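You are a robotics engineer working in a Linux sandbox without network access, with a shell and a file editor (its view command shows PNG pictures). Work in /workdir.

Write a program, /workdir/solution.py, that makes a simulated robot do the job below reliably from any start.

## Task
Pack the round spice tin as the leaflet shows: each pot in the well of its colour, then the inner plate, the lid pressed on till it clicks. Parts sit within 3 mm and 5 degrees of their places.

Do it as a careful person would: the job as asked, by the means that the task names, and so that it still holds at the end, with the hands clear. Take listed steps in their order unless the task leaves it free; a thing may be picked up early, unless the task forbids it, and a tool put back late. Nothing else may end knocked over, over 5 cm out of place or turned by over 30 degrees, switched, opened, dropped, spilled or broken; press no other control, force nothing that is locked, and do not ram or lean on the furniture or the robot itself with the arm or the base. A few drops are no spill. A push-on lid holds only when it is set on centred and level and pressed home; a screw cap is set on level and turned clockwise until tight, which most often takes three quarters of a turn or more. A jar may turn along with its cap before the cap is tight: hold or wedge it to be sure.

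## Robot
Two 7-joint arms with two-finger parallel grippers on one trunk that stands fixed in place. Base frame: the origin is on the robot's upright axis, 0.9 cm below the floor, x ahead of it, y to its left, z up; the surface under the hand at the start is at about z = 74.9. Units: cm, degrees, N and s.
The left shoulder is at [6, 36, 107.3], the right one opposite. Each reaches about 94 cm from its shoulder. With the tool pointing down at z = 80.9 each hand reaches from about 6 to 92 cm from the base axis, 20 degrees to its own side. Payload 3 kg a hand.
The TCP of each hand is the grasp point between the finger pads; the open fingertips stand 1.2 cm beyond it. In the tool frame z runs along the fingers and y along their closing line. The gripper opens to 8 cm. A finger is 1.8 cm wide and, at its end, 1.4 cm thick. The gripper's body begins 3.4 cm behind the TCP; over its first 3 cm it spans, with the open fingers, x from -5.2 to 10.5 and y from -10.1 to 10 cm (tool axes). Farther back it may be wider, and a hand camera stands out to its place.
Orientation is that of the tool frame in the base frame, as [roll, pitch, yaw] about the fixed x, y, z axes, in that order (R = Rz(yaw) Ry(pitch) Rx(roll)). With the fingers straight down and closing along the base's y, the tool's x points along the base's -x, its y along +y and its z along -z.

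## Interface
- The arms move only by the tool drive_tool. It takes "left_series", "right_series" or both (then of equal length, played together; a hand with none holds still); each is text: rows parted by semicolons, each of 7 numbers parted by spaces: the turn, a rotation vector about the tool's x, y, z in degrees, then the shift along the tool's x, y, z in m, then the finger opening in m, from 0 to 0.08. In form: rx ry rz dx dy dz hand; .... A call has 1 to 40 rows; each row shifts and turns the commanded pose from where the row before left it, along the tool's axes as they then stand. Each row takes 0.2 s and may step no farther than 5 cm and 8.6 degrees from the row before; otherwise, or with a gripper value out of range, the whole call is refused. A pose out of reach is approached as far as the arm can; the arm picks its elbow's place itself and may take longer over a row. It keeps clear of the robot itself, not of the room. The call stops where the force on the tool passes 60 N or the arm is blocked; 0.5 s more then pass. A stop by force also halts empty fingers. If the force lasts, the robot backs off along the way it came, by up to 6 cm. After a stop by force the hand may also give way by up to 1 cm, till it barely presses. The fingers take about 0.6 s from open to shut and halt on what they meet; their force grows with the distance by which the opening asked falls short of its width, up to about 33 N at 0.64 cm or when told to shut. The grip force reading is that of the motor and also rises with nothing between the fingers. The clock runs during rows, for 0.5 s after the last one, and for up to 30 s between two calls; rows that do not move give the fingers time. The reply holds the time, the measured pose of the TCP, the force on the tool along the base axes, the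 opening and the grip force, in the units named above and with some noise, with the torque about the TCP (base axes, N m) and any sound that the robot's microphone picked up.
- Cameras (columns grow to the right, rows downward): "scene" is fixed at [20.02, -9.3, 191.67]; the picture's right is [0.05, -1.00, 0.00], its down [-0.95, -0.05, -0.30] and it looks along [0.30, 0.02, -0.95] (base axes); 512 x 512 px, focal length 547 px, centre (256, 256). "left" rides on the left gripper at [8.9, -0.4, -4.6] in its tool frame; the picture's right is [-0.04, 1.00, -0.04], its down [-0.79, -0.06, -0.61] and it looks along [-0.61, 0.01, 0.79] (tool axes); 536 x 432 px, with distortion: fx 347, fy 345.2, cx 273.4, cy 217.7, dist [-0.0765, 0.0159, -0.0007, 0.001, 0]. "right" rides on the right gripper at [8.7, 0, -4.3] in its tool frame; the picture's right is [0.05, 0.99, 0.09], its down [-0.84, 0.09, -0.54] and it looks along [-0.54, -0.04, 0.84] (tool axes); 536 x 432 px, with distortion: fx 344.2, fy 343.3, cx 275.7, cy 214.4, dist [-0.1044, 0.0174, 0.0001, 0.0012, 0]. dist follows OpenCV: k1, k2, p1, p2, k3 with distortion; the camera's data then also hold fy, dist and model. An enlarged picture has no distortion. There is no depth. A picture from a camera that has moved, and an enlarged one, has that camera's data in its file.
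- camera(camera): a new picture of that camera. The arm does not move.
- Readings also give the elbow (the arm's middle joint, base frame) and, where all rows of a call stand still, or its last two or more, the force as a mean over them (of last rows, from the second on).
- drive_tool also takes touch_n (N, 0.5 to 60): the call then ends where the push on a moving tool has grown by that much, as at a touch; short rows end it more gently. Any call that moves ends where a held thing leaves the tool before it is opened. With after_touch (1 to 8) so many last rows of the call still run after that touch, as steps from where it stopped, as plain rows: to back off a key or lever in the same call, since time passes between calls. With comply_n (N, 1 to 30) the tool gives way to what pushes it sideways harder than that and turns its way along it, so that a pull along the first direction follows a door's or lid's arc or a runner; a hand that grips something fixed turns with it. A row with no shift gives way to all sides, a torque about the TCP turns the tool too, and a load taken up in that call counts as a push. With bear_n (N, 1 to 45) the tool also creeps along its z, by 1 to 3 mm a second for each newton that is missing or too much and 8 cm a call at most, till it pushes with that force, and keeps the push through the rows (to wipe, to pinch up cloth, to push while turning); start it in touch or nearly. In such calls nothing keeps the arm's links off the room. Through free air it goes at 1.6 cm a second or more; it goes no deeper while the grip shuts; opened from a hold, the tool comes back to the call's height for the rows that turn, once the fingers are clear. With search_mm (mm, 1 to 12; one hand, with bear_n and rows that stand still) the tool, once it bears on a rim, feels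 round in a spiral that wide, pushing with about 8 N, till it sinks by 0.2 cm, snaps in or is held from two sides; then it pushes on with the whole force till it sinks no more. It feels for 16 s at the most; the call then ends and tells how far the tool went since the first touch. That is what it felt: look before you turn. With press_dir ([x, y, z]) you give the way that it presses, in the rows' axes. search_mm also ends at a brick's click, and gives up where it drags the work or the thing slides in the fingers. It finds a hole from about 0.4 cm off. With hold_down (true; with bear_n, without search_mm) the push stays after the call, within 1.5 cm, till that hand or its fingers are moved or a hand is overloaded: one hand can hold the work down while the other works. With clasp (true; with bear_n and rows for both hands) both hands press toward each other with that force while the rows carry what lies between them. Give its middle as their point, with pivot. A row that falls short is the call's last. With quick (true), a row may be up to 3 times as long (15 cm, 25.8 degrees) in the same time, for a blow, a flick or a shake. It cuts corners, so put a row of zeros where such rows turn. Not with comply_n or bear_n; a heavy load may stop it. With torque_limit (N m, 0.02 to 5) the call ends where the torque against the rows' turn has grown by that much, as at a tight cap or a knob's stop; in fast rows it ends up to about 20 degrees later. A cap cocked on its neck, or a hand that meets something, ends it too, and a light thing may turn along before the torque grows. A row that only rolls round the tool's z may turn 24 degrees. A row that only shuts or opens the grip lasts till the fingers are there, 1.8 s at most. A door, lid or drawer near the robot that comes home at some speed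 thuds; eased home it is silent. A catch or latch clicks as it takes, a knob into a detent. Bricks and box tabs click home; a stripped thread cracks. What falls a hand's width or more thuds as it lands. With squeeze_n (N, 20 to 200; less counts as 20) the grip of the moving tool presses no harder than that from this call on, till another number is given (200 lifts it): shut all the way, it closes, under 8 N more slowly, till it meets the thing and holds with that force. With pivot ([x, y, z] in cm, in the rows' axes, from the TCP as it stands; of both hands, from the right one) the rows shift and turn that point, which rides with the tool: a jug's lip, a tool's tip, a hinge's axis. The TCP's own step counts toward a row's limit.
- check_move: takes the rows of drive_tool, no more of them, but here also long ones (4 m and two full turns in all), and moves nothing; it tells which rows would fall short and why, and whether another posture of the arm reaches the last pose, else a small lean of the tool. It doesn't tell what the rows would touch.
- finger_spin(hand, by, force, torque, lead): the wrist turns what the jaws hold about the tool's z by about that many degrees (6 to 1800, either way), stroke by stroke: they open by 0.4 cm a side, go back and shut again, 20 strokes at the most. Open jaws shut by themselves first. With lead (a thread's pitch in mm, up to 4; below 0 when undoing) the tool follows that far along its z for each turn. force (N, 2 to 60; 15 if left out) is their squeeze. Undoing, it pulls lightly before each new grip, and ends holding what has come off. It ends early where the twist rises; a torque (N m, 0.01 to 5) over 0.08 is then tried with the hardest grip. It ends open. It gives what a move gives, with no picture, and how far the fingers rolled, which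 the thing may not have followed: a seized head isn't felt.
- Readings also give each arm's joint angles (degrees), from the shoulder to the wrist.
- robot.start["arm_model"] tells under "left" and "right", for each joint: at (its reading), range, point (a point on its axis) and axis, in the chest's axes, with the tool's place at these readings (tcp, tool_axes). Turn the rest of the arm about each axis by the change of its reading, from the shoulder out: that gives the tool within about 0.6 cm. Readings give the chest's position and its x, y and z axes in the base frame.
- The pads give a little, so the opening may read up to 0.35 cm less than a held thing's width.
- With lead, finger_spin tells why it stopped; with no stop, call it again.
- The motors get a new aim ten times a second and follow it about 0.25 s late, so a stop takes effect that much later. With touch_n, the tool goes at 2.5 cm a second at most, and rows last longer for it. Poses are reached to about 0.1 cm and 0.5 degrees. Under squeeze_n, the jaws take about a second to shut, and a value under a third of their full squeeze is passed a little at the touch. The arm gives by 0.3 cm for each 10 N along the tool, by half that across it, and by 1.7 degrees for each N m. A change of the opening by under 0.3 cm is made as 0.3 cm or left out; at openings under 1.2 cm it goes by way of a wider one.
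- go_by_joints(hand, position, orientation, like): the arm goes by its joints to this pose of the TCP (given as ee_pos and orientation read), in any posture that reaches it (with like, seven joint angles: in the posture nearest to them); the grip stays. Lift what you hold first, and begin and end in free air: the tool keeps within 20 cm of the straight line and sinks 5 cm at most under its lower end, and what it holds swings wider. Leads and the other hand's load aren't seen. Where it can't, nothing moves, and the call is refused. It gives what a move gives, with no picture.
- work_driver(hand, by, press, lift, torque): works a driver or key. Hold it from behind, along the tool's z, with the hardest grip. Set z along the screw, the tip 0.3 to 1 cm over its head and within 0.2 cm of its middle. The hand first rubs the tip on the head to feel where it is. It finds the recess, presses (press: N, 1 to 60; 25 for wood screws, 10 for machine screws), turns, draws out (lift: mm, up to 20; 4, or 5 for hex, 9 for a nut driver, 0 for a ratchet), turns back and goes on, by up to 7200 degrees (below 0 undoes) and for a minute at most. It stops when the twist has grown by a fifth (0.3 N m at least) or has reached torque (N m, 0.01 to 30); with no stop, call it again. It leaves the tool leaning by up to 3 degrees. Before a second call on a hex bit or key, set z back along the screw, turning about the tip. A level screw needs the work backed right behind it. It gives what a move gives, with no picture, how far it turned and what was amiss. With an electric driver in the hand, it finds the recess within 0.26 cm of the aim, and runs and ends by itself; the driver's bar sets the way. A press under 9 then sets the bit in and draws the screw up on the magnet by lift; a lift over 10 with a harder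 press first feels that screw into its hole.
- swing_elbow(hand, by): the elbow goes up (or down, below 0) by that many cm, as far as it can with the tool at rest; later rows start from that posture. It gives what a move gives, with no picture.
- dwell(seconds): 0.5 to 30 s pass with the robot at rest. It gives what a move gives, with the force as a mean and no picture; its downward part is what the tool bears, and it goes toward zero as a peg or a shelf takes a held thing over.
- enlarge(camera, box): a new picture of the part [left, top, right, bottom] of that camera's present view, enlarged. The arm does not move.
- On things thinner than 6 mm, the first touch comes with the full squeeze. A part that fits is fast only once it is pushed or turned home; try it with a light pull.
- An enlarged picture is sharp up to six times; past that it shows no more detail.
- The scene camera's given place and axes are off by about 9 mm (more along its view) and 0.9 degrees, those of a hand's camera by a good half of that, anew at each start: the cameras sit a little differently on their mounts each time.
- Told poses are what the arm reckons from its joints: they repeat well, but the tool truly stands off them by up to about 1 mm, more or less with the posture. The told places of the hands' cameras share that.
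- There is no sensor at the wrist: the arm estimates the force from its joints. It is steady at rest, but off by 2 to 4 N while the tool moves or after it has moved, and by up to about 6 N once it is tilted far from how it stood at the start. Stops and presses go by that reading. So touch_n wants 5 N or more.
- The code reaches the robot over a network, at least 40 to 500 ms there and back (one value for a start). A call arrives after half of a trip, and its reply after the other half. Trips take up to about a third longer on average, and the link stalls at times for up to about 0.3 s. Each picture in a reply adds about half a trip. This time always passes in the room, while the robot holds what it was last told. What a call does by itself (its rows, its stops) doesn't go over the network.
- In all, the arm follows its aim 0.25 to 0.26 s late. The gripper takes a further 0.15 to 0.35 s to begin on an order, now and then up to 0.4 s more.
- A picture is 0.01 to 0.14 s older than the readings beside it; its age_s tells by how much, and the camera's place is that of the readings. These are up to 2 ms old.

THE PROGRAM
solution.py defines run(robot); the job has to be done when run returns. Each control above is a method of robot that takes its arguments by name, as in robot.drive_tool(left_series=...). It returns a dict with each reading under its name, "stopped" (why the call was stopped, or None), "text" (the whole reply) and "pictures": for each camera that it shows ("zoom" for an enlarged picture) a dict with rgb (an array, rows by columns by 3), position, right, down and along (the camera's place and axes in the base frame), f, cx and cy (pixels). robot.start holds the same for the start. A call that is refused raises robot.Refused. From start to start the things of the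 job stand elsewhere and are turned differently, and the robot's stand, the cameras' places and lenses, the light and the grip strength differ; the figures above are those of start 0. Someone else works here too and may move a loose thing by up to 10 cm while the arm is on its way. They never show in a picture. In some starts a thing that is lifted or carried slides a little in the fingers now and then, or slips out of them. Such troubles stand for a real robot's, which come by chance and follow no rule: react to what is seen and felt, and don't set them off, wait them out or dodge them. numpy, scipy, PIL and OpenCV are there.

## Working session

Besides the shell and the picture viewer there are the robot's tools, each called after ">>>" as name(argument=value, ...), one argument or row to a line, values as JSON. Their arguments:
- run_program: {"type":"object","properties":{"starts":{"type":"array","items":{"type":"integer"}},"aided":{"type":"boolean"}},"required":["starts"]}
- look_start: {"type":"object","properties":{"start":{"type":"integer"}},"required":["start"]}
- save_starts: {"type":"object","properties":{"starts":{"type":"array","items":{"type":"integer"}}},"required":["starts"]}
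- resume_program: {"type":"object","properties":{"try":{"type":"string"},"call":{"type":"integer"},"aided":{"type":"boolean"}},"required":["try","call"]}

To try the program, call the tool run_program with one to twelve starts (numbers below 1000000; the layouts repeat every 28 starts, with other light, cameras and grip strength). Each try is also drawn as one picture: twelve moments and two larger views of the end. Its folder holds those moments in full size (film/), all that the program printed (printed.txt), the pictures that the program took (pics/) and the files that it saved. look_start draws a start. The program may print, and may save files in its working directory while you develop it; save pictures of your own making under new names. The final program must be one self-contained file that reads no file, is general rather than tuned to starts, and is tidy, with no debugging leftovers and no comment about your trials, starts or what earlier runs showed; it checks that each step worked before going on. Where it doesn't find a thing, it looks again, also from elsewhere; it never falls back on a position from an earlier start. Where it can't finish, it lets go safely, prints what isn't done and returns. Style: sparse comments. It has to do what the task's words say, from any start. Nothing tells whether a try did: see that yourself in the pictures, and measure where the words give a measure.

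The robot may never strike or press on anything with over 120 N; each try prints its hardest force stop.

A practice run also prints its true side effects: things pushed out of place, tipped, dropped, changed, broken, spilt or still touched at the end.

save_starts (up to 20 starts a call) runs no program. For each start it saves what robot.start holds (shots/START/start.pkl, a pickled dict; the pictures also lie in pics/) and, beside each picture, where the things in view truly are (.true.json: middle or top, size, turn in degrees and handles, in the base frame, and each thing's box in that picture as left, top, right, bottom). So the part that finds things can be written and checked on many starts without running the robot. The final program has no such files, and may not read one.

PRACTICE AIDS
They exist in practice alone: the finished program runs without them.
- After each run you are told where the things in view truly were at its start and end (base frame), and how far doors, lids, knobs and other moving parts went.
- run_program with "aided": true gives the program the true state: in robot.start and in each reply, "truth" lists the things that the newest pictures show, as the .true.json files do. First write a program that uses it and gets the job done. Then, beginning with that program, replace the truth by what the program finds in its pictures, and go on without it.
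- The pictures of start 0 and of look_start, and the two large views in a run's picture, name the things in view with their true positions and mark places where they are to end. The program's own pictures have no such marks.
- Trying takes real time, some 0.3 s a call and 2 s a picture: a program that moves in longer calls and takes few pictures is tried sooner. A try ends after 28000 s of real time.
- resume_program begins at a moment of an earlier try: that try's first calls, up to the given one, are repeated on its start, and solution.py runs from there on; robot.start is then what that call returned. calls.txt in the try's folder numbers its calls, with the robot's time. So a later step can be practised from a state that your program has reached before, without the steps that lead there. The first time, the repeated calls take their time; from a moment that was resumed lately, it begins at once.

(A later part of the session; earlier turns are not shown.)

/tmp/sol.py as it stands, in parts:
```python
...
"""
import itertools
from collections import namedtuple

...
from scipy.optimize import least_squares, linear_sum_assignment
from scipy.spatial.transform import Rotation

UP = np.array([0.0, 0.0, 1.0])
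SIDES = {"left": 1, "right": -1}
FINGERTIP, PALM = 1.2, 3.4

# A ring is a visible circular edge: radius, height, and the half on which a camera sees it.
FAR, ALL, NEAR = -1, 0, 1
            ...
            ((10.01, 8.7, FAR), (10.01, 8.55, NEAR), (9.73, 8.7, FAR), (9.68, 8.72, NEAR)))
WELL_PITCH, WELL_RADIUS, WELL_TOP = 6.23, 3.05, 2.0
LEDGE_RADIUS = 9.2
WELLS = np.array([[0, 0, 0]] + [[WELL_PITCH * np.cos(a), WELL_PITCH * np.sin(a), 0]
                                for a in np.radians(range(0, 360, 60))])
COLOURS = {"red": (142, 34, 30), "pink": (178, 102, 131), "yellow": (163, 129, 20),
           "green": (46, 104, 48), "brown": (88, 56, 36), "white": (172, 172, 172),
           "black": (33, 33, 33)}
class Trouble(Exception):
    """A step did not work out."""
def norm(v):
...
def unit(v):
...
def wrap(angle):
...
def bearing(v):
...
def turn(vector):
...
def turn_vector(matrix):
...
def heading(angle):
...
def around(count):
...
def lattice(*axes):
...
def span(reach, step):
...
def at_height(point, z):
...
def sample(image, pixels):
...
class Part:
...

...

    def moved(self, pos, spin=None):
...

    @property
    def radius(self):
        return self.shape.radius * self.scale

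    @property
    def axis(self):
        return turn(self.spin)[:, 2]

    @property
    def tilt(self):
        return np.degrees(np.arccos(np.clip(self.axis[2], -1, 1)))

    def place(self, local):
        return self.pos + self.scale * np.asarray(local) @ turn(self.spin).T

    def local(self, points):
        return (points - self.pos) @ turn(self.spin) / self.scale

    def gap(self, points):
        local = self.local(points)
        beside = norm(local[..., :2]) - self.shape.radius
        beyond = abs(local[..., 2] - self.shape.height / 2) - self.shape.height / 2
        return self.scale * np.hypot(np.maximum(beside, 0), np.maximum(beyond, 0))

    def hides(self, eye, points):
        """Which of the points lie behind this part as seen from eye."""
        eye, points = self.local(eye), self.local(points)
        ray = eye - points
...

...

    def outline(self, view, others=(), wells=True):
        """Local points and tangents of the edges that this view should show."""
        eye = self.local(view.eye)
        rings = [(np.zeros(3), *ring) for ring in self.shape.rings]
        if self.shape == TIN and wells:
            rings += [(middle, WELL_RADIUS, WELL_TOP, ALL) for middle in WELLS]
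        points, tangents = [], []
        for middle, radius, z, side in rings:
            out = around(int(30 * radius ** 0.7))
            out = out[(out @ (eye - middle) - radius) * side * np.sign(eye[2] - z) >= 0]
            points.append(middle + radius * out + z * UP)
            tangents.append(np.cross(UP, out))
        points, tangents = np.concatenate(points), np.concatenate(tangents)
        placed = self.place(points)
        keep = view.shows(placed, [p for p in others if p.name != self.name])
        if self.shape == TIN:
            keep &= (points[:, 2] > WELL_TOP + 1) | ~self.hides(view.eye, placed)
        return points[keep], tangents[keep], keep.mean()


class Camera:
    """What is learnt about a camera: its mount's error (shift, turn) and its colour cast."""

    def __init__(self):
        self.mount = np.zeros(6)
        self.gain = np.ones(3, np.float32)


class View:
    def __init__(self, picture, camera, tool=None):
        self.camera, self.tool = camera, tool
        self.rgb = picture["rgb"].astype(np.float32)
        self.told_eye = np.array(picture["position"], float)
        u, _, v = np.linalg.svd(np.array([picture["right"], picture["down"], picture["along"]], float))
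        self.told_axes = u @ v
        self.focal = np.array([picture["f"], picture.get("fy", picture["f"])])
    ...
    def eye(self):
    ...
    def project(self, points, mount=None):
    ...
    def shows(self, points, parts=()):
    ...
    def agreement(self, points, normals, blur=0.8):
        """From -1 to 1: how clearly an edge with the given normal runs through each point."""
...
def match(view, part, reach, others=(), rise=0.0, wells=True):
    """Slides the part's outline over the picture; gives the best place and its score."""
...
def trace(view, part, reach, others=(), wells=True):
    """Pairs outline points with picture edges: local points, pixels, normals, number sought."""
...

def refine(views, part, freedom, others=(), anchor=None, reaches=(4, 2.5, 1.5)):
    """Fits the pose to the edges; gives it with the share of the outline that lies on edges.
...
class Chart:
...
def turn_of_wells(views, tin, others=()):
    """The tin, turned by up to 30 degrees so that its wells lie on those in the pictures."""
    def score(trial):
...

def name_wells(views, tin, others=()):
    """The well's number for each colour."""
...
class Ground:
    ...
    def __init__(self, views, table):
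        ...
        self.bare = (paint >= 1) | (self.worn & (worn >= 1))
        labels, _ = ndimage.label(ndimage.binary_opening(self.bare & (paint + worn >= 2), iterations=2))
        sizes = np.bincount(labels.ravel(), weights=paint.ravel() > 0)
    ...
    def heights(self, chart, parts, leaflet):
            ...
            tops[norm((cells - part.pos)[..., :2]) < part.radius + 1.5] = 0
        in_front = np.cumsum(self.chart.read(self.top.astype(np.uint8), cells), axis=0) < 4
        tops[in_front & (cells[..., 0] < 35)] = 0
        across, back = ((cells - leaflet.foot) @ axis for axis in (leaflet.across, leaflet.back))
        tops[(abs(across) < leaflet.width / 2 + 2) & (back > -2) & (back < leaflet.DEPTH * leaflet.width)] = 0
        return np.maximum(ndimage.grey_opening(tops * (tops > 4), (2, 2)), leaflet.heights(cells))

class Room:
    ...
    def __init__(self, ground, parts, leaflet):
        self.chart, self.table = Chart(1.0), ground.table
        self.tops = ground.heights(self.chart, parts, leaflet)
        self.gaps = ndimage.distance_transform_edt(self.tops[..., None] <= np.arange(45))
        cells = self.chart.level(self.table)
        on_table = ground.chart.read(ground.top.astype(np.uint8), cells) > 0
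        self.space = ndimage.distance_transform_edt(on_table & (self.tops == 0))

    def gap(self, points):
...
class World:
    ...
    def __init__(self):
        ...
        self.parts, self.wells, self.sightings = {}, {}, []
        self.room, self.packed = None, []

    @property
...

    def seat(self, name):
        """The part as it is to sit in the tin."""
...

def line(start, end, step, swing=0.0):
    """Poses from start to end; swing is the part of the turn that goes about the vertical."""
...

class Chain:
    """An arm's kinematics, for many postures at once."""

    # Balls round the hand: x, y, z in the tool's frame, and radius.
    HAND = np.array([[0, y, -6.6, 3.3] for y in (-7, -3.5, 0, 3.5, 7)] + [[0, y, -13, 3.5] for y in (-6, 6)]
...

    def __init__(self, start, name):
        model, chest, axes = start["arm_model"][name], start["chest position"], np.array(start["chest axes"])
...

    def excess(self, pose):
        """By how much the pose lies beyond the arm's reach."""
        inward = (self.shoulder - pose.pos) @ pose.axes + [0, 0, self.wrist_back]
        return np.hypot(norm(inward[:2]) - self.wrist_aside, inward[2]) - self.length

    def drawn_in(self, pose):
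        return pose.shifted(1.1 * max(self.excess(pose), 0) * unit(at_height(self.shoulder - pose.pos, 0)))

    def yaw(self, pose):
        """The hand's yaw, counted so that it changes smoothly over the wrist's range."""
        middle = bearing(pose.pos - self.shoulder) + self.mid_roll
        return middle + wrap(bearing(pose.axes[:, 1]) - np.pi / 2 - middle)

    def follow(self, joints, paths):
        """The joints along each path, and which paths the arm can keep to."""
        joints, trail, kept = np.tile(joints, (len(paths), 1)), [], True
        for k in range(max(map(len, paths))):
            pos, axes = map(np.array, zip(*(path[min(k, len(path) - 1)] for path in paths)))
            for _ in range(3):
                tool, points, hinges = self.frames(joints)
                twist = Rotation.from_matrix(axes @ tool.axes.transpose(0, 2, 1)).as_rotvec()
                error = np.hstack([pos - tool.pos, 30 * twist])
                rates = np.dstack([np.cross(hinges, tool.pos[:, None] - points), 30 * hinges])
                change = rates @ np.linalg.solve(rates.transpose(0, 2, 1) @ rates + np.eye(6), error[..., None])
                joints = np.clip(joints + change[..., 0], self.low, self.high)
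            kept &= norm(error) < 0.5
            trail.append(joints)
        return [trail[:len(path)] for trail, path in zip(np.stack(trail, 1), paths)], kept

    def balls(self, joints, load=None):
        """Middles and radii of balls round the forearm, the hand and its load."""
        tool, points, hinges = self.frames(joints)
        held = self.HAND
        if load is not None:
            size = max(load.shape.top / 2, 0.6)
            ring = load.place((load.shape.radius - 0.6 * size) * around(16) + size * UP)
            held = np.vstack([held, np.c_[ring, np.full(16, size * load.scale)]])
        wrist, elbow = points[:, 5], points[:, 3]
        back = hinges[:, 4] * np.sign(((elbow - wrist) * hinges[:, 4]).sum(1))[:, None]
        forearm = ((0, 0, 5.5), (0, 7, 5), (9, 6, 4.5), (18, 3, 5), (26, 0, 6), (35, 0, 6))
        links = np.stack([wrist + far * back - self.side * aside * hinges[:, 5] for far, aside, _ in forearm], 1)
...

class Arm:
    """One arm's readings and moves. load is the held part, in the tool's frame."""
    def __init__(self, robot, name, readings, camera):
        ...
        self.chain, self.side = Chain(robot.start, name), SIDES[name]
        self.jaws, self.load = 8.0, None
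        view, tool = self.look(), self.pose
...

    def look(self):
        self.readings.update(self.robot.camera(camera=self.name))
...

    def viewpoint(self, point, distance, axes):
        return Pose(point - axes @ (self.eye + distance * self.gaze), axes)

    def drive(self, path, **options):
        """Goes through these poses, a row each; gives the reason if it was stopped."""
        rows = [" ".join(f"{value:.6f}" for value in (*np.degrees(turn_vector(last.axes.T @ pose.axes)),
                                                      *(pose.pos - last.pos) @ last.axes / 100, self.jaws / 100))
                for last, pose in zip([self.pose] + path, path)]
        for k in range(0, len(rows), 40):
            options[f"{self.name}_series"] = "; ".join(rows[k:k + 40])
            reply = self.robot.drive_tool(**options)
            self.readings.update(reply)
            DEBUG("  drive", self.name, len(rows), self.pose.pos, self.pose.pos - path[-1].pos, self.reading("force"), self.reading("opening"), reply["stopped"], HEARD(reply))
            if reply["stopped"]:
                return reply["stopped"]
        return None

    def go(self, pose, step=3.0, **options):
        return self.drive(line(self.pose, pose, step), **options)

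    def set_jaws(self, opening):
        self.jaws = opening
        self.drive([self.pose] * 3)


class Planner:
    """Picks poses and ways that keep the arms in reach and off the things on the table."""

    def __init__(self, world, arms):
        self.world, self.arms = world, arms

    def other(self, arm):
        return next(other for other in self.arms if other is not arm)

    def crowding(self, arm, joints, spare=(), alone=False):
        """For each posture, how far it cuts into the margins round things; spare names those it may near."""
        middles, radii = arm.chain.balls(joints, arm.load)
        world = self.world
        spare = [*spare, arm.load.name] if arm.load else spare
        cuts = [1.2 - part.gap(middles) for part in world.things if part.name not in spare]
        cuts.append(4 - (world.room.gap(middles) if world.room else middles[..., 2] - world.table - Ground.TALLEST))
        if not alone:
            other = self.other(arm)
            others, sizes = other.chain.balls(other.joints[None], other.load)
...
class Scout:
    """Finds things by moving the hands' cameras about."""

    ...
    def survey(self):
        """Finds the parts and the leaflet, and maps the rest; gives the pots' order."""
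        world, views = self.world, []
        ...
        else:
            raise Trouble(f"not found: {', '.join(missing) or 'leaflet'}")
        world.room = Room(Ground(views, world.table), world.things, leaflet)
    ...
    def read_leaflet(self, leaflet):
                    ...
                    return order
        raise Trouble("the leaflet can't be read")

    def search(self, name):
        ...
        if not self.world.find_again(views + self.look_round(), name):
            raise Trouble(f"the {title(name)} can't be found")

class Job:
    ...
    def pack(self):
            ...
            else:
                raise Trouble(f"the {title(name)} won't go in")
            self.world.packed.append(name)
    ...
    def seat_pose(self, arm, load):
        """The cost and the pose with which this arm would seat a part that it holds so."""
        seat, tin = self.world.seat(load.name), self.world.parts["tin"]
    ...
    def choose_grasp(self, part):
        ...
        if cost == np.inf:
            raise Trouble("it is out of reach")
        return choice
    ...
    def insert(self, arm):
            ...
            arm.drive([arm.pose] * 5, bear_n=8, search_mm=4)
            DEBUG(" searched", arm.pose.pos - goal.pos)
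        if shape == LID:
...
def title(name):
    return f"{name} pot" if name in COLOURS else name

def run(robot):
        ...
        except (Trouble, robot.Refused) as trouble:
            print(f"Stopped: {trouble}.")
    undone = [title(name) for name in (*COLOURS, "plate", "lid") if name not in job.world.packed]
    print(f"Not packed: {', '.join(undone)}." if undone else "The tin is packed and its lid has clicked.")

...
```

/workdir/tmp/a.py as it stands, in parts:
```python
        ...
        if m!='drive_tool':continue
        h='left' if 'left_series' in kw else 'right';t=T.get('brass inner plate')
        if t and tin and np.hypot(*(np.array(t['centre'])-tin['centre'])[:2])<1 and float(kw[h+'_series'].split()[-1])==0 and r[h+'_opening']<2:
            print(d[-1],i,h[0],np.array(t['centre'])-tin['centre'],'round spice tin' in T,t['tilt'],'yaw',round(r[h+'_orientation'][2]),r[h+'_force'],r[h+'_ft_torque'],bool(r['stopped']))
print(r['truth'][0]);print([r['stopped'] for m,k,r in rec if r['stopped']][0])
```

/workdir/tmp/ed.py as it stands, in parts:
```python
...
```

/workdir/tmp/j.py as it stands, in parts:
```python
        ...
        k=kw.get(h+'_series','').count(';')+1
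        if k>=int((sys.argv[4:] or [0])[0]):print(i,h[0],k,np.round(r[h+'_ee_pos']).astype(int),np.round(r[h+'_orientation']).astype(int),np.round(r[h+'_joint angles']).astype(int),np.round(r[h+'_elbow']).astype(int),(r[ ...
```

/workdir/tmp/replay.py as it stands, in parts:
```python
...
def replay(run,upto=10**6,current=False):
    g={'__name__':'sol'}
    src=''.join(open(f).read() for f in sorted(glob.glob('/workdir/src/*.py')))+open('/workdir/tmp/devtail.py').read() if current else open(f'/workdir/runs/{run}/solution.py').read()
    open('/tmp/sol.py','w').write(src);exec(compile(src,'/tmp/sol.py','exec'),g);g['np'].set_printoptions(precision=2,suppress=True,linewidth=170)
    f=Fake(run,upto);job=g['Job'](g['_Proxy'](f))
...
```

>>> run_program(
  starts=[0],
  aided=true,
)

```text
start 0: the program ran to its end; ended at 48 s after 23 calls; force stops 0; side effects: none; picture: runs/011_start0/film.png
truly, at the start (base frame, cm): round spice tin middle [45.2, -3.0, 78.9], turned 166.0 degrees; ajwain pot middle [85.9, 26.9, 77.3], turned 169.0 degrees; rock salt pot middle [53.6, -18.2, 77.3], turned -69.0 degrees; chilli pot middle [51.8, -26.1, 77.3], turned -144.0 degrees; turmeric pot middle [67.6, 7.5, 77.3], turned -164.0 degrees; salt pot middle [65.5, 39.1, 77.3], turned 150.0 degrees; mustard pot middle [71.3, -9.9, 77.3], turned 161.0 degrees; fennel pot middle [84.0, 35.1, 77.3], turned 171.0 degrees; brass inner plate middle [46.1, 23.9, 75.8], turned 89.0 degrees; spice tin lid middle [75.1, -41.8, 76.3], turned 4.0 degrees; vacuum flask middle [39.2, 45.1, 88.1], turned 44.0 degrees; leaflet middle [92.5, -3.8, 88.1], turned -92.0 degrees
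truly, at the end (base frame, cm): round spice tin middle [45.2, -3.0, 78.9], turned 166.0 degrees; ajwain pot middle [85.9, 26.9, 77.3], turned 169.0 degrees; rock salt pot middle [53.6, -18.2, 77.3], turned -69.0 degrees; chilli pot middle [51.8, -26.1, 77.3], turned -144.0 degrees; turmeric pot middle [67.6, 7.5, 77.3], turned -164.0 degrees; salt pot middle [65.5, 39.1, 77.3], turned 150.0 degrees; mustard pot middle [71.3, -9.9, 77.3], turned 161.0 degrees; fennel pot middle [84.0, 35.1, 77.3], turned 171.0 degrees; brass inner plate middle [46.1, 23.9, 75.8], turned 89.0 degrees; spice tin lid middle [75.1, -41.8, 76.3], turned 4.0 degrees; vacuum flask middle [39.2, 45.1, 88.1], turned 44.0 degrees; leaflet middle [92.5, -3.8, 88.1], turned -92.0 degrees
```

```bash
cd /workdir && tmp/lg 011_start0 0 100 "route|drive" | cut -c1-330; grep -h "swing\|joints" runs/011_start0/log.txt | cut -c120-420; python3 tmp/j.py 010_start7 54 68
```

```text
  4 A [41.99 -5.99 124.08] [20.10 4.20 18.40 86.10 3.80 118.10 11.10] 8.40 -8.72
  5 B [71.98 -6.04 111.92] [18.20 34.70 9.70 62.10 -5.40 83.80 26.70] 12.10 -2.78
  6 swing [72.00 -6.02 111.91] [18.20 34.60 9.70 62.10 -5.40 83.70 26.70] 13.10 -2.76
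  7 C [48.02 -33.93 126.03] [3.90 -24.00 -0.80 115.50 -0.20 88.50 3.00] 17.20 -19.68
  8 swing [48.04 -33.91 126.04] [3.90 -24.00 -0.80 115.50 -0.20 88.50 3.00] 18.20 -19.66
  9 B [72.06 -6.09 112.01] [17.90 34.70 10.30 62.00 -6.10 83.80 27.20] 22.20 -2.72
 10 joints [72.09 -6.10 111.97] [23.40 34.30 1.60 62.10 -1.00 83.50 24.90] 23.40 -2.77
 11 D [75.00 -35.99 108.08] [-14.80 11.70 13.80 120.10 -13.50 5.80 -169.60] 30.70 -21.82
 12 swing [74.99 -35.99 108.09] [-14.80 11.70 13.90 120.00 -13.50 5.90 -169.60] 31.60 -21.82
 13 E [90.99 -36.00 84.02] [-4.10 62.00 3.60 73.40 -16.20 1.80 -167.70] 34.50 -5.34
 14 F [93.99 -36.00 84.00] [-4.80 69.30 6.30 59.60 -16.00 8.60 -170.00] 36.50 -2.40
 15 F [94.98 -35.99 83.99] [-4.10 72.30 5.90 53.70 -15.70 11.40 -170.00] 37.80 -1.43
 16 F [95.54 -36.02 84.06] [-4.40 74.40 7.10 50.20 -15.60 12.40 -171.50] 38.90 -0.94
 17 F [95.97 -36.00 83.96] [-4.60 76.50 8.40 46.00 -15.10 15.30 -172.70] 39.90 -0.44
 18 F [96.31 -35.93 84.01] [-4.40 78.20 8.70 42.90 -14.90 16.70 -173.30] 40.70 -0.12
 19 F [96.56 -36.10 84.09] [-3.90 79.60 7.90 40.30 -14.90 17.30 -172.60] 41.60 0.07
 20 F [96.99 -35.93 84.02] [-3.20 84.60 9.20 30.80 -13.90 22.20 -175.40] 42.50 0.54
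 21 back [90.10 -35.98 85.84] [-8.40 58.70 7.40 76.40 -33.50 2.60 -154.20] 43.90 -6.59
 22 back [87.99 -35.99 88.03] [-8.30 52.30 6.10 84.70 -34.60 0.50 -152.10] 45.40 -9.05
 23 joints [86.02 -36.06 90.01] [-45.30 67.60 58.60 85.00 -100.30 29.20 -125.40] 47.90 -11.28
real 28 cpu 0 calls 23 pics 2





55 r 15 [ 75 -21 104] [ 180    6 -180] [-16  32  36  86 -22  63  25] [ 29 -37 130] 
57 r 39 [ 87 -23  86] [180 -45  10] [ -18   62   32   75  -85   13 -123] [ 37 -42 116] 
59 r 3 [ 91 -22  83] [-180  -45    9] [ -15   76   36   59  -77   15 -137] [ 38 -40 109] 
61 r 8 [ 93 -22  81] [180 -45   9] [ -11   84   38   47  -73   17 -144] [ 39 -37 104] 
62 r 3 [ 93 -22  81] [180 -45   9] [ -11   84   38   47  -73   17 -144] [ 39 -37 104] 
63 r 4 [ 93 -22  83] [180 -45   9] [ -12   80   38   51  -73   18 -144] [ 39 -38 107] 
64 r 23 [45  0 83] [180 -45   8] [   0   28   45  137 -120   44  -43] [ 26 -30 133] 
65 r 4 [45  0 81] [180 -45   8] [   1   31   44  136 -121   46  -42] [ 27 -30 131] 
66 r 3 [45  0 81] [180 -45   8] [   1   31   44  136 -122   46  -41] [ 27 -30 131] 
67 r 10 [45  0 81] [180 -45   9] [   1   32   44  135 -122   46  -42] [ 28 -30 131] stopped in row 7 (right hand): the force on the to
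68 r 1 [45  0 81] [180 -45   9] [   1   32   44  136 -122   46  -42] [ 28 -30 131] 
```

```bash
cd /workdir/tmp && python3 - <<'E'
from ed import *
between('a_core.py','# A ring is a visible','WELL_PITCH, WELL_RADIUS','''# A ring is a circular edge: radius, height, and the half on which a camera above sees it.
# A drum is a solid piece: inner and outer radius, bottom and top.
FAR, ALL, NEAR = -1, 0, 1
Shape = namedtuple("Shape", "radius top face knob height seat rings drums")
POT = Shape(2.8, 3.56, 3.6, 0.75, 5.3, 0.6,
            ((2.8, 3.56, FAR), (2.8, 2.92, NEAR), (2.66, 0.2, NEAR), (0.75, 5.27, FAR)),
            ((0, 2.68, 0, 2.92), (0, 2.8, 2.92, 3.6), (0, 0.75, 3.6, 5.3)))
PLATE = Shape(9.5, 1.0, 0.4, 0.9, 2.1, 6.2,
              ((9.48, 1.0, FAR), (9.48, 0.18, NEAR), (0.85, 2.05, FAR)),
              ((0, 9.5, 0, 0.4), (9.2, 9.5, 0.4, 1.0), (0, 0.9, 0.4, 2.1)))
LID = Shape(10.05, 1.0, 1.0, 1.2, 3.2, 8.0,
            ((10.07, 0.94, FAR), (10.07, 0.85, NEAR), (1.16, 3.13, FAR)),
            ((0, 10.05, 0, 1.0), (0, 1.2, 1.0, 3.2)))
TIN = Shape(10.0, 8.7, 8.7, 0.0, 8.7, 0.0,
            ((10.01, 8.7, FAR), (10.01, 8.55, NEAR), (9.73, 8.7, FAR), (9.68, 8.72, NEAR)),
            ((0, 10.0, 0, 0.6), (9.7, 10.0, 0.6, 8.75), (9.2, 9.7, 5.8, 6.2)))
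''')
between('a_core.py','    def gap(self, points):','    def hides(self','''    @property
    def bottom(self):
        """The height of its lowest point."""
        slant = np.sqrt(max(1 - self.axis[2] ** 2, 0))
        return min(self.place(z * UP)[2] - radius * self.scale * slant
                   for _, radius, *ends in self.shape.drums for z in ends)

    def swung(self, vector):
        """Turned about its knob."""
        knob = (self.shape.height - 0.6) * UP
        turned = self.moved(self.pos, turn_vector(turn(vector) @ turn(self.spin)))
        return turned.moved(self.pos + self.place(knob) - turned.place(knob))

    def gap(self, points, exact=False):
        """The points' distance from the cylinder round the part, or from the part itself."""
        local = self.local(points)
        out, z = norm(local[..., :2]), local[..., 2]
        drums = self.shape.drums if exact else [(0, self.shape.radius, 0, self.shape.height)]
        return self.scale * np.min([np.hypot(out - np.clip(out, inner, outer), z - np.clip(z, low, high))
                                    for inner, outer, low, high in drums], axis=0)

    def rims(self):
        return self.place(np.vstack([radius * around(int(14 * radius)) + z * UP
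                                     for inner, outer, low, high in self.shape.drums
                                     for radius in (inner, outer) for z in (low, high)]))

''')
between('a_core.py','    def outline(self','class Camera','''    def outline(self, view, others=(), wells=True):
        """Local points and tangents of the edges that this view should show, and their share of all."""
        points, tangents = contour(self.shape, self.local(view.eye), wells)
        placed = self.place(points)
        keep = view.shows(placed, [p for p in others if p.name != self.name])
        if self.shape == TIN:
            keep &= (points[:, 2] > WELL_TOP + 1) | ~self.hides(view.eye, placed)
        return points[keep], tangents[keep], keep.mean()


def contour(shape, eye, wells=False):
    """Points and tangents of a shape's edges as seen from eye, all in the shape's frame."""
    rings = [(np.zeros(3), *ring) for ring in shape.rings]
    if shape == TIN and wells:
        rings += [(middle, WELL_RADIUS, WELL_TOP, ALL) for middle in WELLS]
    points, tangents = [], []
    for middle, radius, z, side in rings:
        if eye[2] < z:
            side = NEAR if z > 0.5 else ALL
        out = around(int(30 * radius ** 0.7))
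        out = out[(out @ (eye - middle) - radius) * side >= 0]
        points.append(middle + radius * out + z * UP)
        tangents.append(np.cross(UP, out))
    aside = norm(eye[:2])
    for (_, radius, low, high), side in itertools.product(shape.drums, (-1, 1)):
        if radius < min(aside, 3):
            levels = np.arange(high - 0.2, low + 0.2, -0.25 * norm(eye) / aside)
            points.append(radius * heading(bearing(eye) + side * np.arccos(radius / aside)) + levels[:, None] * UP)
            tangents.append(np.tile(UP, (len(levels), 1)))
    points, tangents = np.vstack(points), np.vstack(tangents)
    behind = (points[:, 2] > shape.face) & ((points[:, 2] - shape.face) * aside < (shape.face - eye[2]) * shape.radius)
    return points[~behind], tangents[~behind]


''')
between('a_core.py','def refine(',None,'''def refine(views, part, freedom, others=(), frame=np.eye(3), reaches=(4, 2.5, 1.5)):
    """Fits the pose to the edges; gives it with the share of the outline that lies on edges.

    freedom: about how far the part may shift (cm) along the frame's axes and turn (rad) about them.
    """
    freedom = np.array(freedom, float)
    free = freedom > 0

    def posed(x):
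        change = np.zeros(6)
        change[free] = x * freedom[free]
        return part.moved(part.pos + frame @ change[:3]).swung(frame @ change[3:])

    def misfit(x):
        trial = posed(x)
        return np.concatenate([((view.project(trial.place(local)) - pixels) * normals).sum(1)
                               for view, (local, pixels, normals, _) in zip(views, traces)] + [0.5 * x])

    x = np.zeros(free.sum())
    for reach in reaches:
        traces = [trace(view, posed(x), reach, others) for view in views]
        x = least_squares(misfit, x, loss="soft_l1", f_scale=0.3, xtol=1e-4, ftol=1e-5).x
    sought = sum(t[3] for t in traces)
    return posed(x), (abs(misfit(x)[:-len(x)]) < 0.9).sum() / max(sought, 20)
''')
ed('b_map.py','''        self.tops = ground.heights(self.chart, parts, leaflet)
        self.gaps = ndimage.distance_transform_edt(self.tops[..., None] <= np.arange(45))
        cells = self.chart.level(self.table)
        on_table = ground.chart.read(ground.top.astype(np.uint8), cells) > 0
        self.space = ndimage.distance_transform_edt(on_table & (self.tops == 0))
''','''        self.cells = self.chart.level(self.table)
        on_table = ground.chart.read(ground.top.astype(np.uint8), self.cells) > 0
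        self.clutter = ground.heights(self.chart, parts, leaflet) * ndimage.binary_dilation(on_table, iterations=6)
        self.clutter *= ndimage.binary_dilation((self.clutter > 0) & ndimage.binary_erosion(on_table, iterations=2),
                                                iterations=8)
        tops = np.maximum(self.clutter, leaflet.heights(self.cells))
        self.space = ndimage.distance_transform_edt(on_table & (tops == 0))
        # There may be a wall anywhere beside or behind the table.
        in_front = (np.cumsum(on_table, axis=0) == 0) & (abs(self.cells[..., 1]) < 58)
        tops[(ndimage.distance_transform_edt(~on_table) > 3) & ~in_front] = 90
        self.gaps = ndimage.distance_transform_edt(tops[..., None] <= np.arange(45))
''','''        in_front = np.cumsum(self.chart.read(self.top.astype(np.uint8), cells), axis=0) < 4
        tops[in_front & (cells[..., 0] < 35)] = 0
''','','''        return np.maximum(ndimage.grey_opening(tops * (tops > 4), (2, 2)), leaflet.heights(cells))''','''        return ndimage.grey_opening(tops * (tops > 4), (2, 2))''')
open('/workdir/src/b_map.py','a').write('''
    def patches(self, mask, least):
        """The cells of each connected patch of the mask, largest first."""
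        labels, count = ndimage.label(mask)
        patches = [self.cells[labels == k + 1] for k in range(count)]
        return sorted((patch for patch in patches if len(patch) >= least), key=len, reverse=True)
''')
between('c_world.py','    def seat(self, name):',None,'''    def others(self, name):
        return [part for part in self.things if part.name != name]

    def seat(self, name):
        """The part as it is to sit in the tin."""
        part = self.parts[name]
        return part.moved(self.parts["tin"].place(WELLS[self.wells.get(name, 0)] + part.shape.seat * UP), np.zeros(3))

    def is_seated(self, part):
        off = part.pos - self.seat(part.name).pos
        return norm(off[:2]) < 0.45 and abs(off[2]) < 0.35 and part.tilt < (5 if part.shape == POT else 2)

    def shows_seated(self, view, name):
        found, share = refine([view], self.seat(name), [0.1, 0.1, 0, 0, 0, 0], self.things, reaches=(5, 2.5))
        found, share = refine([view], found, [0.05, 0.05, 0.05, 0.005, 0.005, 0], self.things, reaches=(2.5, 1.5))
        DEBUG(" placed", name, share, found.pos - self.seat(name).pos, found.tilt, ERR(found))
        return share > (0.45 if name in COLOURS else 0.75) and self.is_seated(found)

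    def track(self, view, name, slack):
        """Updates the part's place from a close view."""
        guess, score = match(view, self.parts[name], slack, self.things)
        found, share = refine([view], guess, [0.5, 0.5, 0, 0, 0, 0], self.things)
        DEBUG(" see", name, score, share, found.pos - self.parts[name].pos, ERR(found))
        if score + share < 0.8:
            raise Trouble("it isn't where it was")
        self.parts[name] = found

    def track_tin(self, view, slack, held=None):
        """Updates the place of the tin and of what is in it; False if the view doesn't show it near there."""
        tin = self.parts["tin"]
        others = [held, *self.others(held.name)] if held else self.things
        guess, score = match(view, tin, slack, others, wells=slack < 2)
        if norm(guess.pos - tin.pos) > 0.8:
            others = [held] if held else []
            guess = turn_of_wells([view], guess, others)
        found, share = refine([view], guess, [0.5, 0.5, 0, 0, 0, 0.03], others)
        DEBUG(" tin", score, share, found.pos - tin.pos, ERR(found))
        if score < 0.55 or share < 0.35:
            return False
        self.parts["tin"] = found
        self.parts.update({name: self.seat(name) for name in self.packed})
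        return True
''')
ed('c_world.py','''        self.room, self.packed = None, []
''','''        self.room, self.packed = None, set()
''')
E
cat > ../src/b_g_fallen.py <<'E'


class PoseSearch:
    """Finds a part in any pose: random poses are scored on edges and colour, and the best are improved."""

    TINTS = {**COLOURS, "plate": (125, 95, 30), "lid": (125, 125, 125)}
    ELEVATIONS = np.radians(np.arange(-85, 90, 10))

    def __init__(self, views, part, table, others):
        self.views, self.part, self.table, self.others = views, part, table, others
        self.random = np.random.default_rng(0)
        self.middle = part.shape.top / 2 * UP
        self.patterns = np.array([self.pattern(elevation) for elevation in self.ELEVATIONS])
        self.tints = []
        for view in views:
            gaps = norm(shade(cv2.GaussianBlur(view.rgb, (0, 0), 1) * view.camera.gain) - shade(self.TINTS[part.name]))
            self.tints.append(np.clip((0.36 - gaps) / 0.18, 0, 1) * (view.clear > 0))

    def pattern(self, elevation):
        """Seen from this elevation: 40 points on edges, their 40 tangents, 16 on the part's colour, 24 off it."""
        shape, sight = self.part.shape, np.array([np.cos(elevation), 0, np.sin(elevation)])
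        points, tangents = contour(shape, self.middle + 27 * sight)
        some = np.linspace(0, len(points) - 1, 40).astype(int)
        near = shape.radius * heading(np.linspace(-1.2, 1.2, 16))
        face = shape.radius * around(16) * np.tile([[0.55], [0.88]], (8, 1)) + shape.top * UP
        beyond = 1.13 * shape.radius * around(24) + shape.top * UP
        if shape == POT:
            beyond[:, 2] += np.where(beyond[:, 0] > 0, -1.2, 0.3)
        tinted = face if elevation > 0.2 else near + (shape.top - 0.33) * UP
        return self.part.scale * np.vstack([points[some] - self.middle, tangents[some],
                                            tinted - self.middle, beyond - self.middle])

    def half_height(self, axes):
        upright = abs(axes[:, 2])
        return self.part.radius * np.sqrt(1 - upright ** 2) + self.middle[2] * self.part.scale * upright

    def score(self, middles, axes, blur):
        total = 0
        for view, tint in zip(self.views, self.tints):
            sight = unit(view.eye - middles)
            rise = (sight * axes).sum(1)
            ahead = unit(sight - rise[:, None] * axes)
            pattern = self.patterns[abs(np.arcsin(rise)[:, None] - self.ELEVATIONS).argmin(1)]
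            pattern = pattern @ np.stack([ahead, np.cross(axes, ahead), axes], 1)
            points = (middles[:, None] + pattern[:, :40]).reshape(-1, 3)
            edges = view.agreement(points, view.normals(points, pattern[:, 40:80].reshape(-1, 3)), blur)
            tinted = sample(tint, view.project(middles[:, None] + pattern[:, 80:]))
            total += edges.reshape(-1, 40).mean(1) + 0.6 * tinted[:, :16].mean(1) - 0.3 * tinted[:, 16:].mean(1)
        sunk = self.table - 0.3 + self.half_height(axes) - middles[:, 2]
        cuts = [0.85 * self.middle[2] * self.part.scale - other.gap(middles, True) for other in self.others]
        return total / len(self.views) - np.maximum(np.max([sunk, *cuts], axis=0), 0)

    def scatter(self, centre, reach, count):
        """Random poses on the table or on the other parts; those are kept that have the right colour near."""
        axes = unit(self.random.normal(size=(count, 3)))
        if self.part.shape != POT:
            axes = unit(axes + 1.02 * UP)
        axes[::8] = UP * (1 - 1e-9)
        middles = at_height(centre, self.table) + self.random.uniform(-reach, reach, (count, 3)) * [1, 1, 0]
        props = [(other.gap(middles + [0, 0, other.pos[2] - self.table]) < self.part.radius)
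                 * (other.place(other.shape.height * UP)[2] - self.table) for other in self.others]
        lift = np.max(props, axis=0) * self.random.uniform(-0.2, 1, count).clip(0)
        middles[:, 2] += self.half_height(axes) + lift
        caps = middles + 0.8 * self.middle[2] * self.part.scale * axes
        tinted = sum(sample(cv2.GaussianBlur(cv2.dilate(tint, np.ones((35, 35))), (0, 0), 8), view.project(caps))
                     for view, tint in zip(self.views, self.tints))
        kept = np.argsort(-tinted + self.random.uniform(0, 0.3, count))[:count // 8]
        return middles[kept], axes[kept]

    def find(self, centre, reach=13):
        middles, axes = self.scatter(centre, reach, 480000)
        scores = np.concatenate([self.score(*batch, 2.4) for batch in zip(np.split(middles, 30), np.split(axes, 30))])
        for count, blur, steps in ((1200, 2.4, np.geomspace(0.2, 0.06, 16)), (300, 1.6, np.geomspace(0.1, 0.02, 30)),
                                   (40, 0.8, np.geomspace(0.04, 0.004, 60))):
            kept = np.argsort(-scores)[:count]
            middles, axes = middles[kept], axes[kept]
            scores = self.score(middles, axes, blur)
            for step in steps:
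                shifted = middles + self.random.normal(0, 0.7 * step * self.part.radius, middles.shape)
                turned = unit(axes + self.random.normal(0, step, axes.shape))
                trial = self.score(shifted, turned, blur)
                better = trial > scores
                middles[better], axes[better], scores[better] = shifted[better], turned[better], trial[better]
        middle, axis = middles[scores.argmax()], axes[scores.argmax()]
        guess = self.part.moved(middle - self.middle[2] * self.part.scale * axis,
                                unit(np.cross(UP, axis)) * np.arccos(axis[2]))
        found, share = refine(self.views, guess, [0.3, 0.3, 0.3, 0.1, 0.1, 0], self.others, turn(guess.spin), (3, 1.5))
        DEBUG(" fallen", self.part.name, len(self.views), scores.max(), share, found.pos, found.tilt, ERR(found))
        return found if scores.max() + share > 1.15 else None
E
python3 - <<'E'
from ed import *
between('d_motion.py','def line(start','class Chain','''def turning(start, end, shares, swing=0.0):
    """The axes on the way from start to end; swing is the part of the turn that goes about the vertical."""
    rest = turn_vector(turn(-swing * UP) @ end @ start.T)
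    shares = np.asarray(shares)[:, None]
    return (Rotation.from_rotvec(shares * swing * UP) * Rotation.from_rotvec(shares * rest)).as_matrix() @ start


def spaced(poses, step):
    """Evenly spaced poses along a chain of poses, none farther from the last than a row may go."""
    places = np.array([pose.pos for pose in poses])
    turns = Rotation.from_matrix([pose.axes for pose in poses])
    lengths = np.maximum(norm(np.diff(places, axis=0)) / step, (turns[1:] * turns[:-1].inv()).magnitude() / 0.14)
    marks = np.r_[0, np.cumsum(lengths + 1e-6)]
    stops = np.linspace(0, marks[-1], int(marks[-1]) + 2)[1:]
    places = np.transpose([np.interp(stops, marks, column) for column in places.T])
    return [Pose(*pose) for pose in zip(places, Slerp(marks, turns)(stops).as_matrix())]


''')
between('d_motion.py','    # Balls round the hand','    def __init__(self, start, name)','''    # Balls: x, y, z in the tool's frame, and radius.
    WRIST = np.array([[0, 0, -21, 5.5], [0, 0, -12, 5], [0, -6, -13, 3.5], [0, 6, -13, 3.5]])
    HAND = np.array([[0, y, -6.6, 3.3] for y in (-7, -3.5, 0, 3.5, 7)] + [[8.5, y, -6.2, 2.8] for y in (-2, 2)]
                    + [[0, y, -0.6, 1.8] for y in (-3, 3)] + [[-3, 0, -5.6, 2.2]])
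    # Balls: distance from the wrist, offset toward the robot's middle, and radius.
    FOREARM = np.array([[35, 0, 6], [26, 0, 6], [18, 3, 5], [9, 6, 4.5], [0, 7, 5], [0, 0, 5.5]])
    LEAST_BEND = np.radians(37)

''')
between('d_motion.py','    def excess(self','class Arm:','''    def excess(self, pose):
        """By how much the pose, or each of an array of poses, lies beyond the arm's reach."""
        inward = ((self.shoulder - pose.pos)[..., None, :] @ pose.axes)[..., 0, :] + [0, 0, self.wrist_back]
        return np.hypot(norm(inward[..., :2]) - self.wrist_aside, inward[..., 2]) - self.length

    def drawn_in(self, pose, spare=1.0):
        for _ in range(2):
            inward = unit((self.shoulder - pose.pos) * [1, 1, 0])
            pose = pose.shifted(np.maximum(self.excess(pose) + spare, 0)[..., None] * inward)
        return pose

    def yaw(self, pose):
        """The hand's yaw, counted so that it changes smoothly over the wrist's range."""
        middle = bearing(pose.pos - self.shoulder) + self.mid_roll
        return middle + wrap(bearing(pose.axes[:, 1]) - np.pi / 2 - middle)

    def sweep(self, start, end, shares):
        return turning(start.axes, end.axes, shares, self.yaw(end) - self.yaw(start))

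    def follow(self, joints, paths):
        """The joints along each of an array of paths, and how far the arm falls behind at each step."""
        joints, trail, misses = np.tile(joints, (len(paths.pos), 1)), [], []
        for pos, axes in zip(paths.pos.swapaxes(0, 1), paths.axes.swapaxes(0, 1)):
            for _ in range(3):
                tool, points, hinges = self.frames(joints)
                twist = Rotation.from_matrix(axes @ tool.axes.swapaxes(1, 2)).as_rotvec()
                error = np.hstack([pos - tool.pos, 30 * twist])
                rates = np.dstack([np.cross(hinges, tool.pos[:, None] - points), 30 * hinges])
                change = rates @ np.linalg.solve(rates.swapaxes(1, 2) @ rates + np.eye(6), error[..., None])
                joints = np.clip(joints + change[..., 0], self.low, self.high)
            trail.append(joints)
            misses.append(norm(error))
        return np.stack(trail, 1), np.stack(misses, 1)

    def balls(self, joints, load=None):
        """Middles and radii of balls round the forearm, the wrist, the hand and its load, in that order."""
        tool, points, hinges = self.frames(joints)
        riding = np.vstack([self.WRIST, self.HAND])
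        if load is not None:
            size = max(load.shape.top / 2, 0.6)
            ring = load.place((load.shape.radius - 0.7 * size) * around(6 if load.shape == POT else 20) + size * UP)
            riding = np.vstack([riding, np.c_[ring, np.full(len(ring), size * load.scale)]])
        wrist, elbow = points[:, 5], points[:, 3]
        back = hinges[:, 4] * np.sign(((elbow - wrist) * hinges[:, 4]).sum(1))[:, None]
        forearm = wrist[:, None] + self.FOREARM[:, :2] @ np.stack([back, -self.side * hinges[:, 5]], 1)
        middles = tool.pos[:, None] + riding[:, :3] @ tool.axes.swapaxes(1, 2)
        return np.hstack([forearm, middles]), np.r_[self.FOREARM[:, 2], riding[:, 3]]


''')
ed('d_motion.py','self.jaws, self.load = 8.0, None','self.jaws, self.load, self.clicked = 8.0, None, False')
between('d_motion.py','    def viewpoint(self',None,'''    def drive(self, path, **options):
        """Goes through these poses, a row each; gives the reason if it was stopped."""
        rows = [" ".join(f"{value:.6f}" for value in (*np.degrees(turn_vector(last.axes.T @ pose.axes)),
                                                      *(pose.pos - last.pos) @ last.axes / 100, self.jaws / 100))
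                for last, pose in zip([self.pose] + path, path)]
        for k in range(0, len(rows), 40):
            options[f"{self.name}_series"] = "; ".join(rows[k:k + 40])
            reply = self.robot.drive_tool(**options)
            self.readings.update(reply)
            DEBUG("  drive", self.name, len(rows), self.pose.pos, self.pose.pos - path[-1].pos, self.reading("force"), self.reading("opening"), reply["stopped"], HEARD(reply))
            self.clicked |= bool(re.search("heard:.*(snap|click)", reply["text"]))
            if self.load and not self.holding:
                raise Trouble("it slipped out of the fingers")
            if reply["stopped"]:
                return reply["stopped"]
        return None

    def move(self, path):
        """Goes along a path that should be free, and comes to rest."""
        stop = self.drive(path + path[-1:])
        if stop or norm(self.pose.pos - path[-1].pos) > 1.5:
            raise Trouble(f"the {self.name} arm stopped short")

    def go(self, pose, step=2.0):
        self.move(spaced([self.pose, self.chain.drawn_in(pose, -0.1)], step))

    def feel(self, pose, step):
        """Goes toward the pose; True if it touched something on the way."""
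        return bool(self.drive(spaced([self.pose, pose], step), touch_n=6))

    def set_jaws(self, opening):
        self.jaws = opening
        self.drive([self.pose] * 3)

    def take_posture(self, pose):
        """Goes to the pose by the joints, with the elbow up and the wrist untwisted."""
        like = np.degrees(self.chain.zero) * [0, 0, 0, 1, 0, 1, 0]
        angles = Rotation.from_matrix(pose.axes).as_euler("xyz", True)
        self.readings.update(self.robot.go_by_joints(hand=self.name, position=pose.pos.tolist(),
                                                     orientation=angles.tolist(), like=like.tolist()))
        DEBUG("  posture", self.name, self.reading("joint angles"), self.readings["stopped"])


class Planner:
    """Picks poses and ways that keep the arms in reach and off the things on the table."""

    SHARES = np.linspace(0, 1, 28)

    def __init__(self, world, arms):
        self.world, self.arms = world, arms
        self.rests = {arm: Pose(np.array([45, 34 * arm.side, world.table + 54]), pointing(0.0)) for arm in arms}
        self.resting = {arm: self.postures(arm, [self.rests[arm]])[0][0] for arm in arms}

    def other(self, arm):
        return next(other for other in self.arms if other is not arm)

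    def postures(self, arm, poses):
        """The joints at each pose, and whether the arm gets there."""
        start = arm.pose
        paths = Pose(np.array([start.pos + self.SHARES[:, None] * (pose.pos - start.pos) for pose in poses]),
                     np.array([arm.chain.sweep(start, pose, self.SHARES) for pose in poses]))
        trails, misses = arm.chain.follow(arm.joints, arm.chain.drawn_in(paths, 1 - self.SHARES ** 4))
        return trails[:, -1], (misses[:, -1] < 0.5) & (misses.max(1) < 3)

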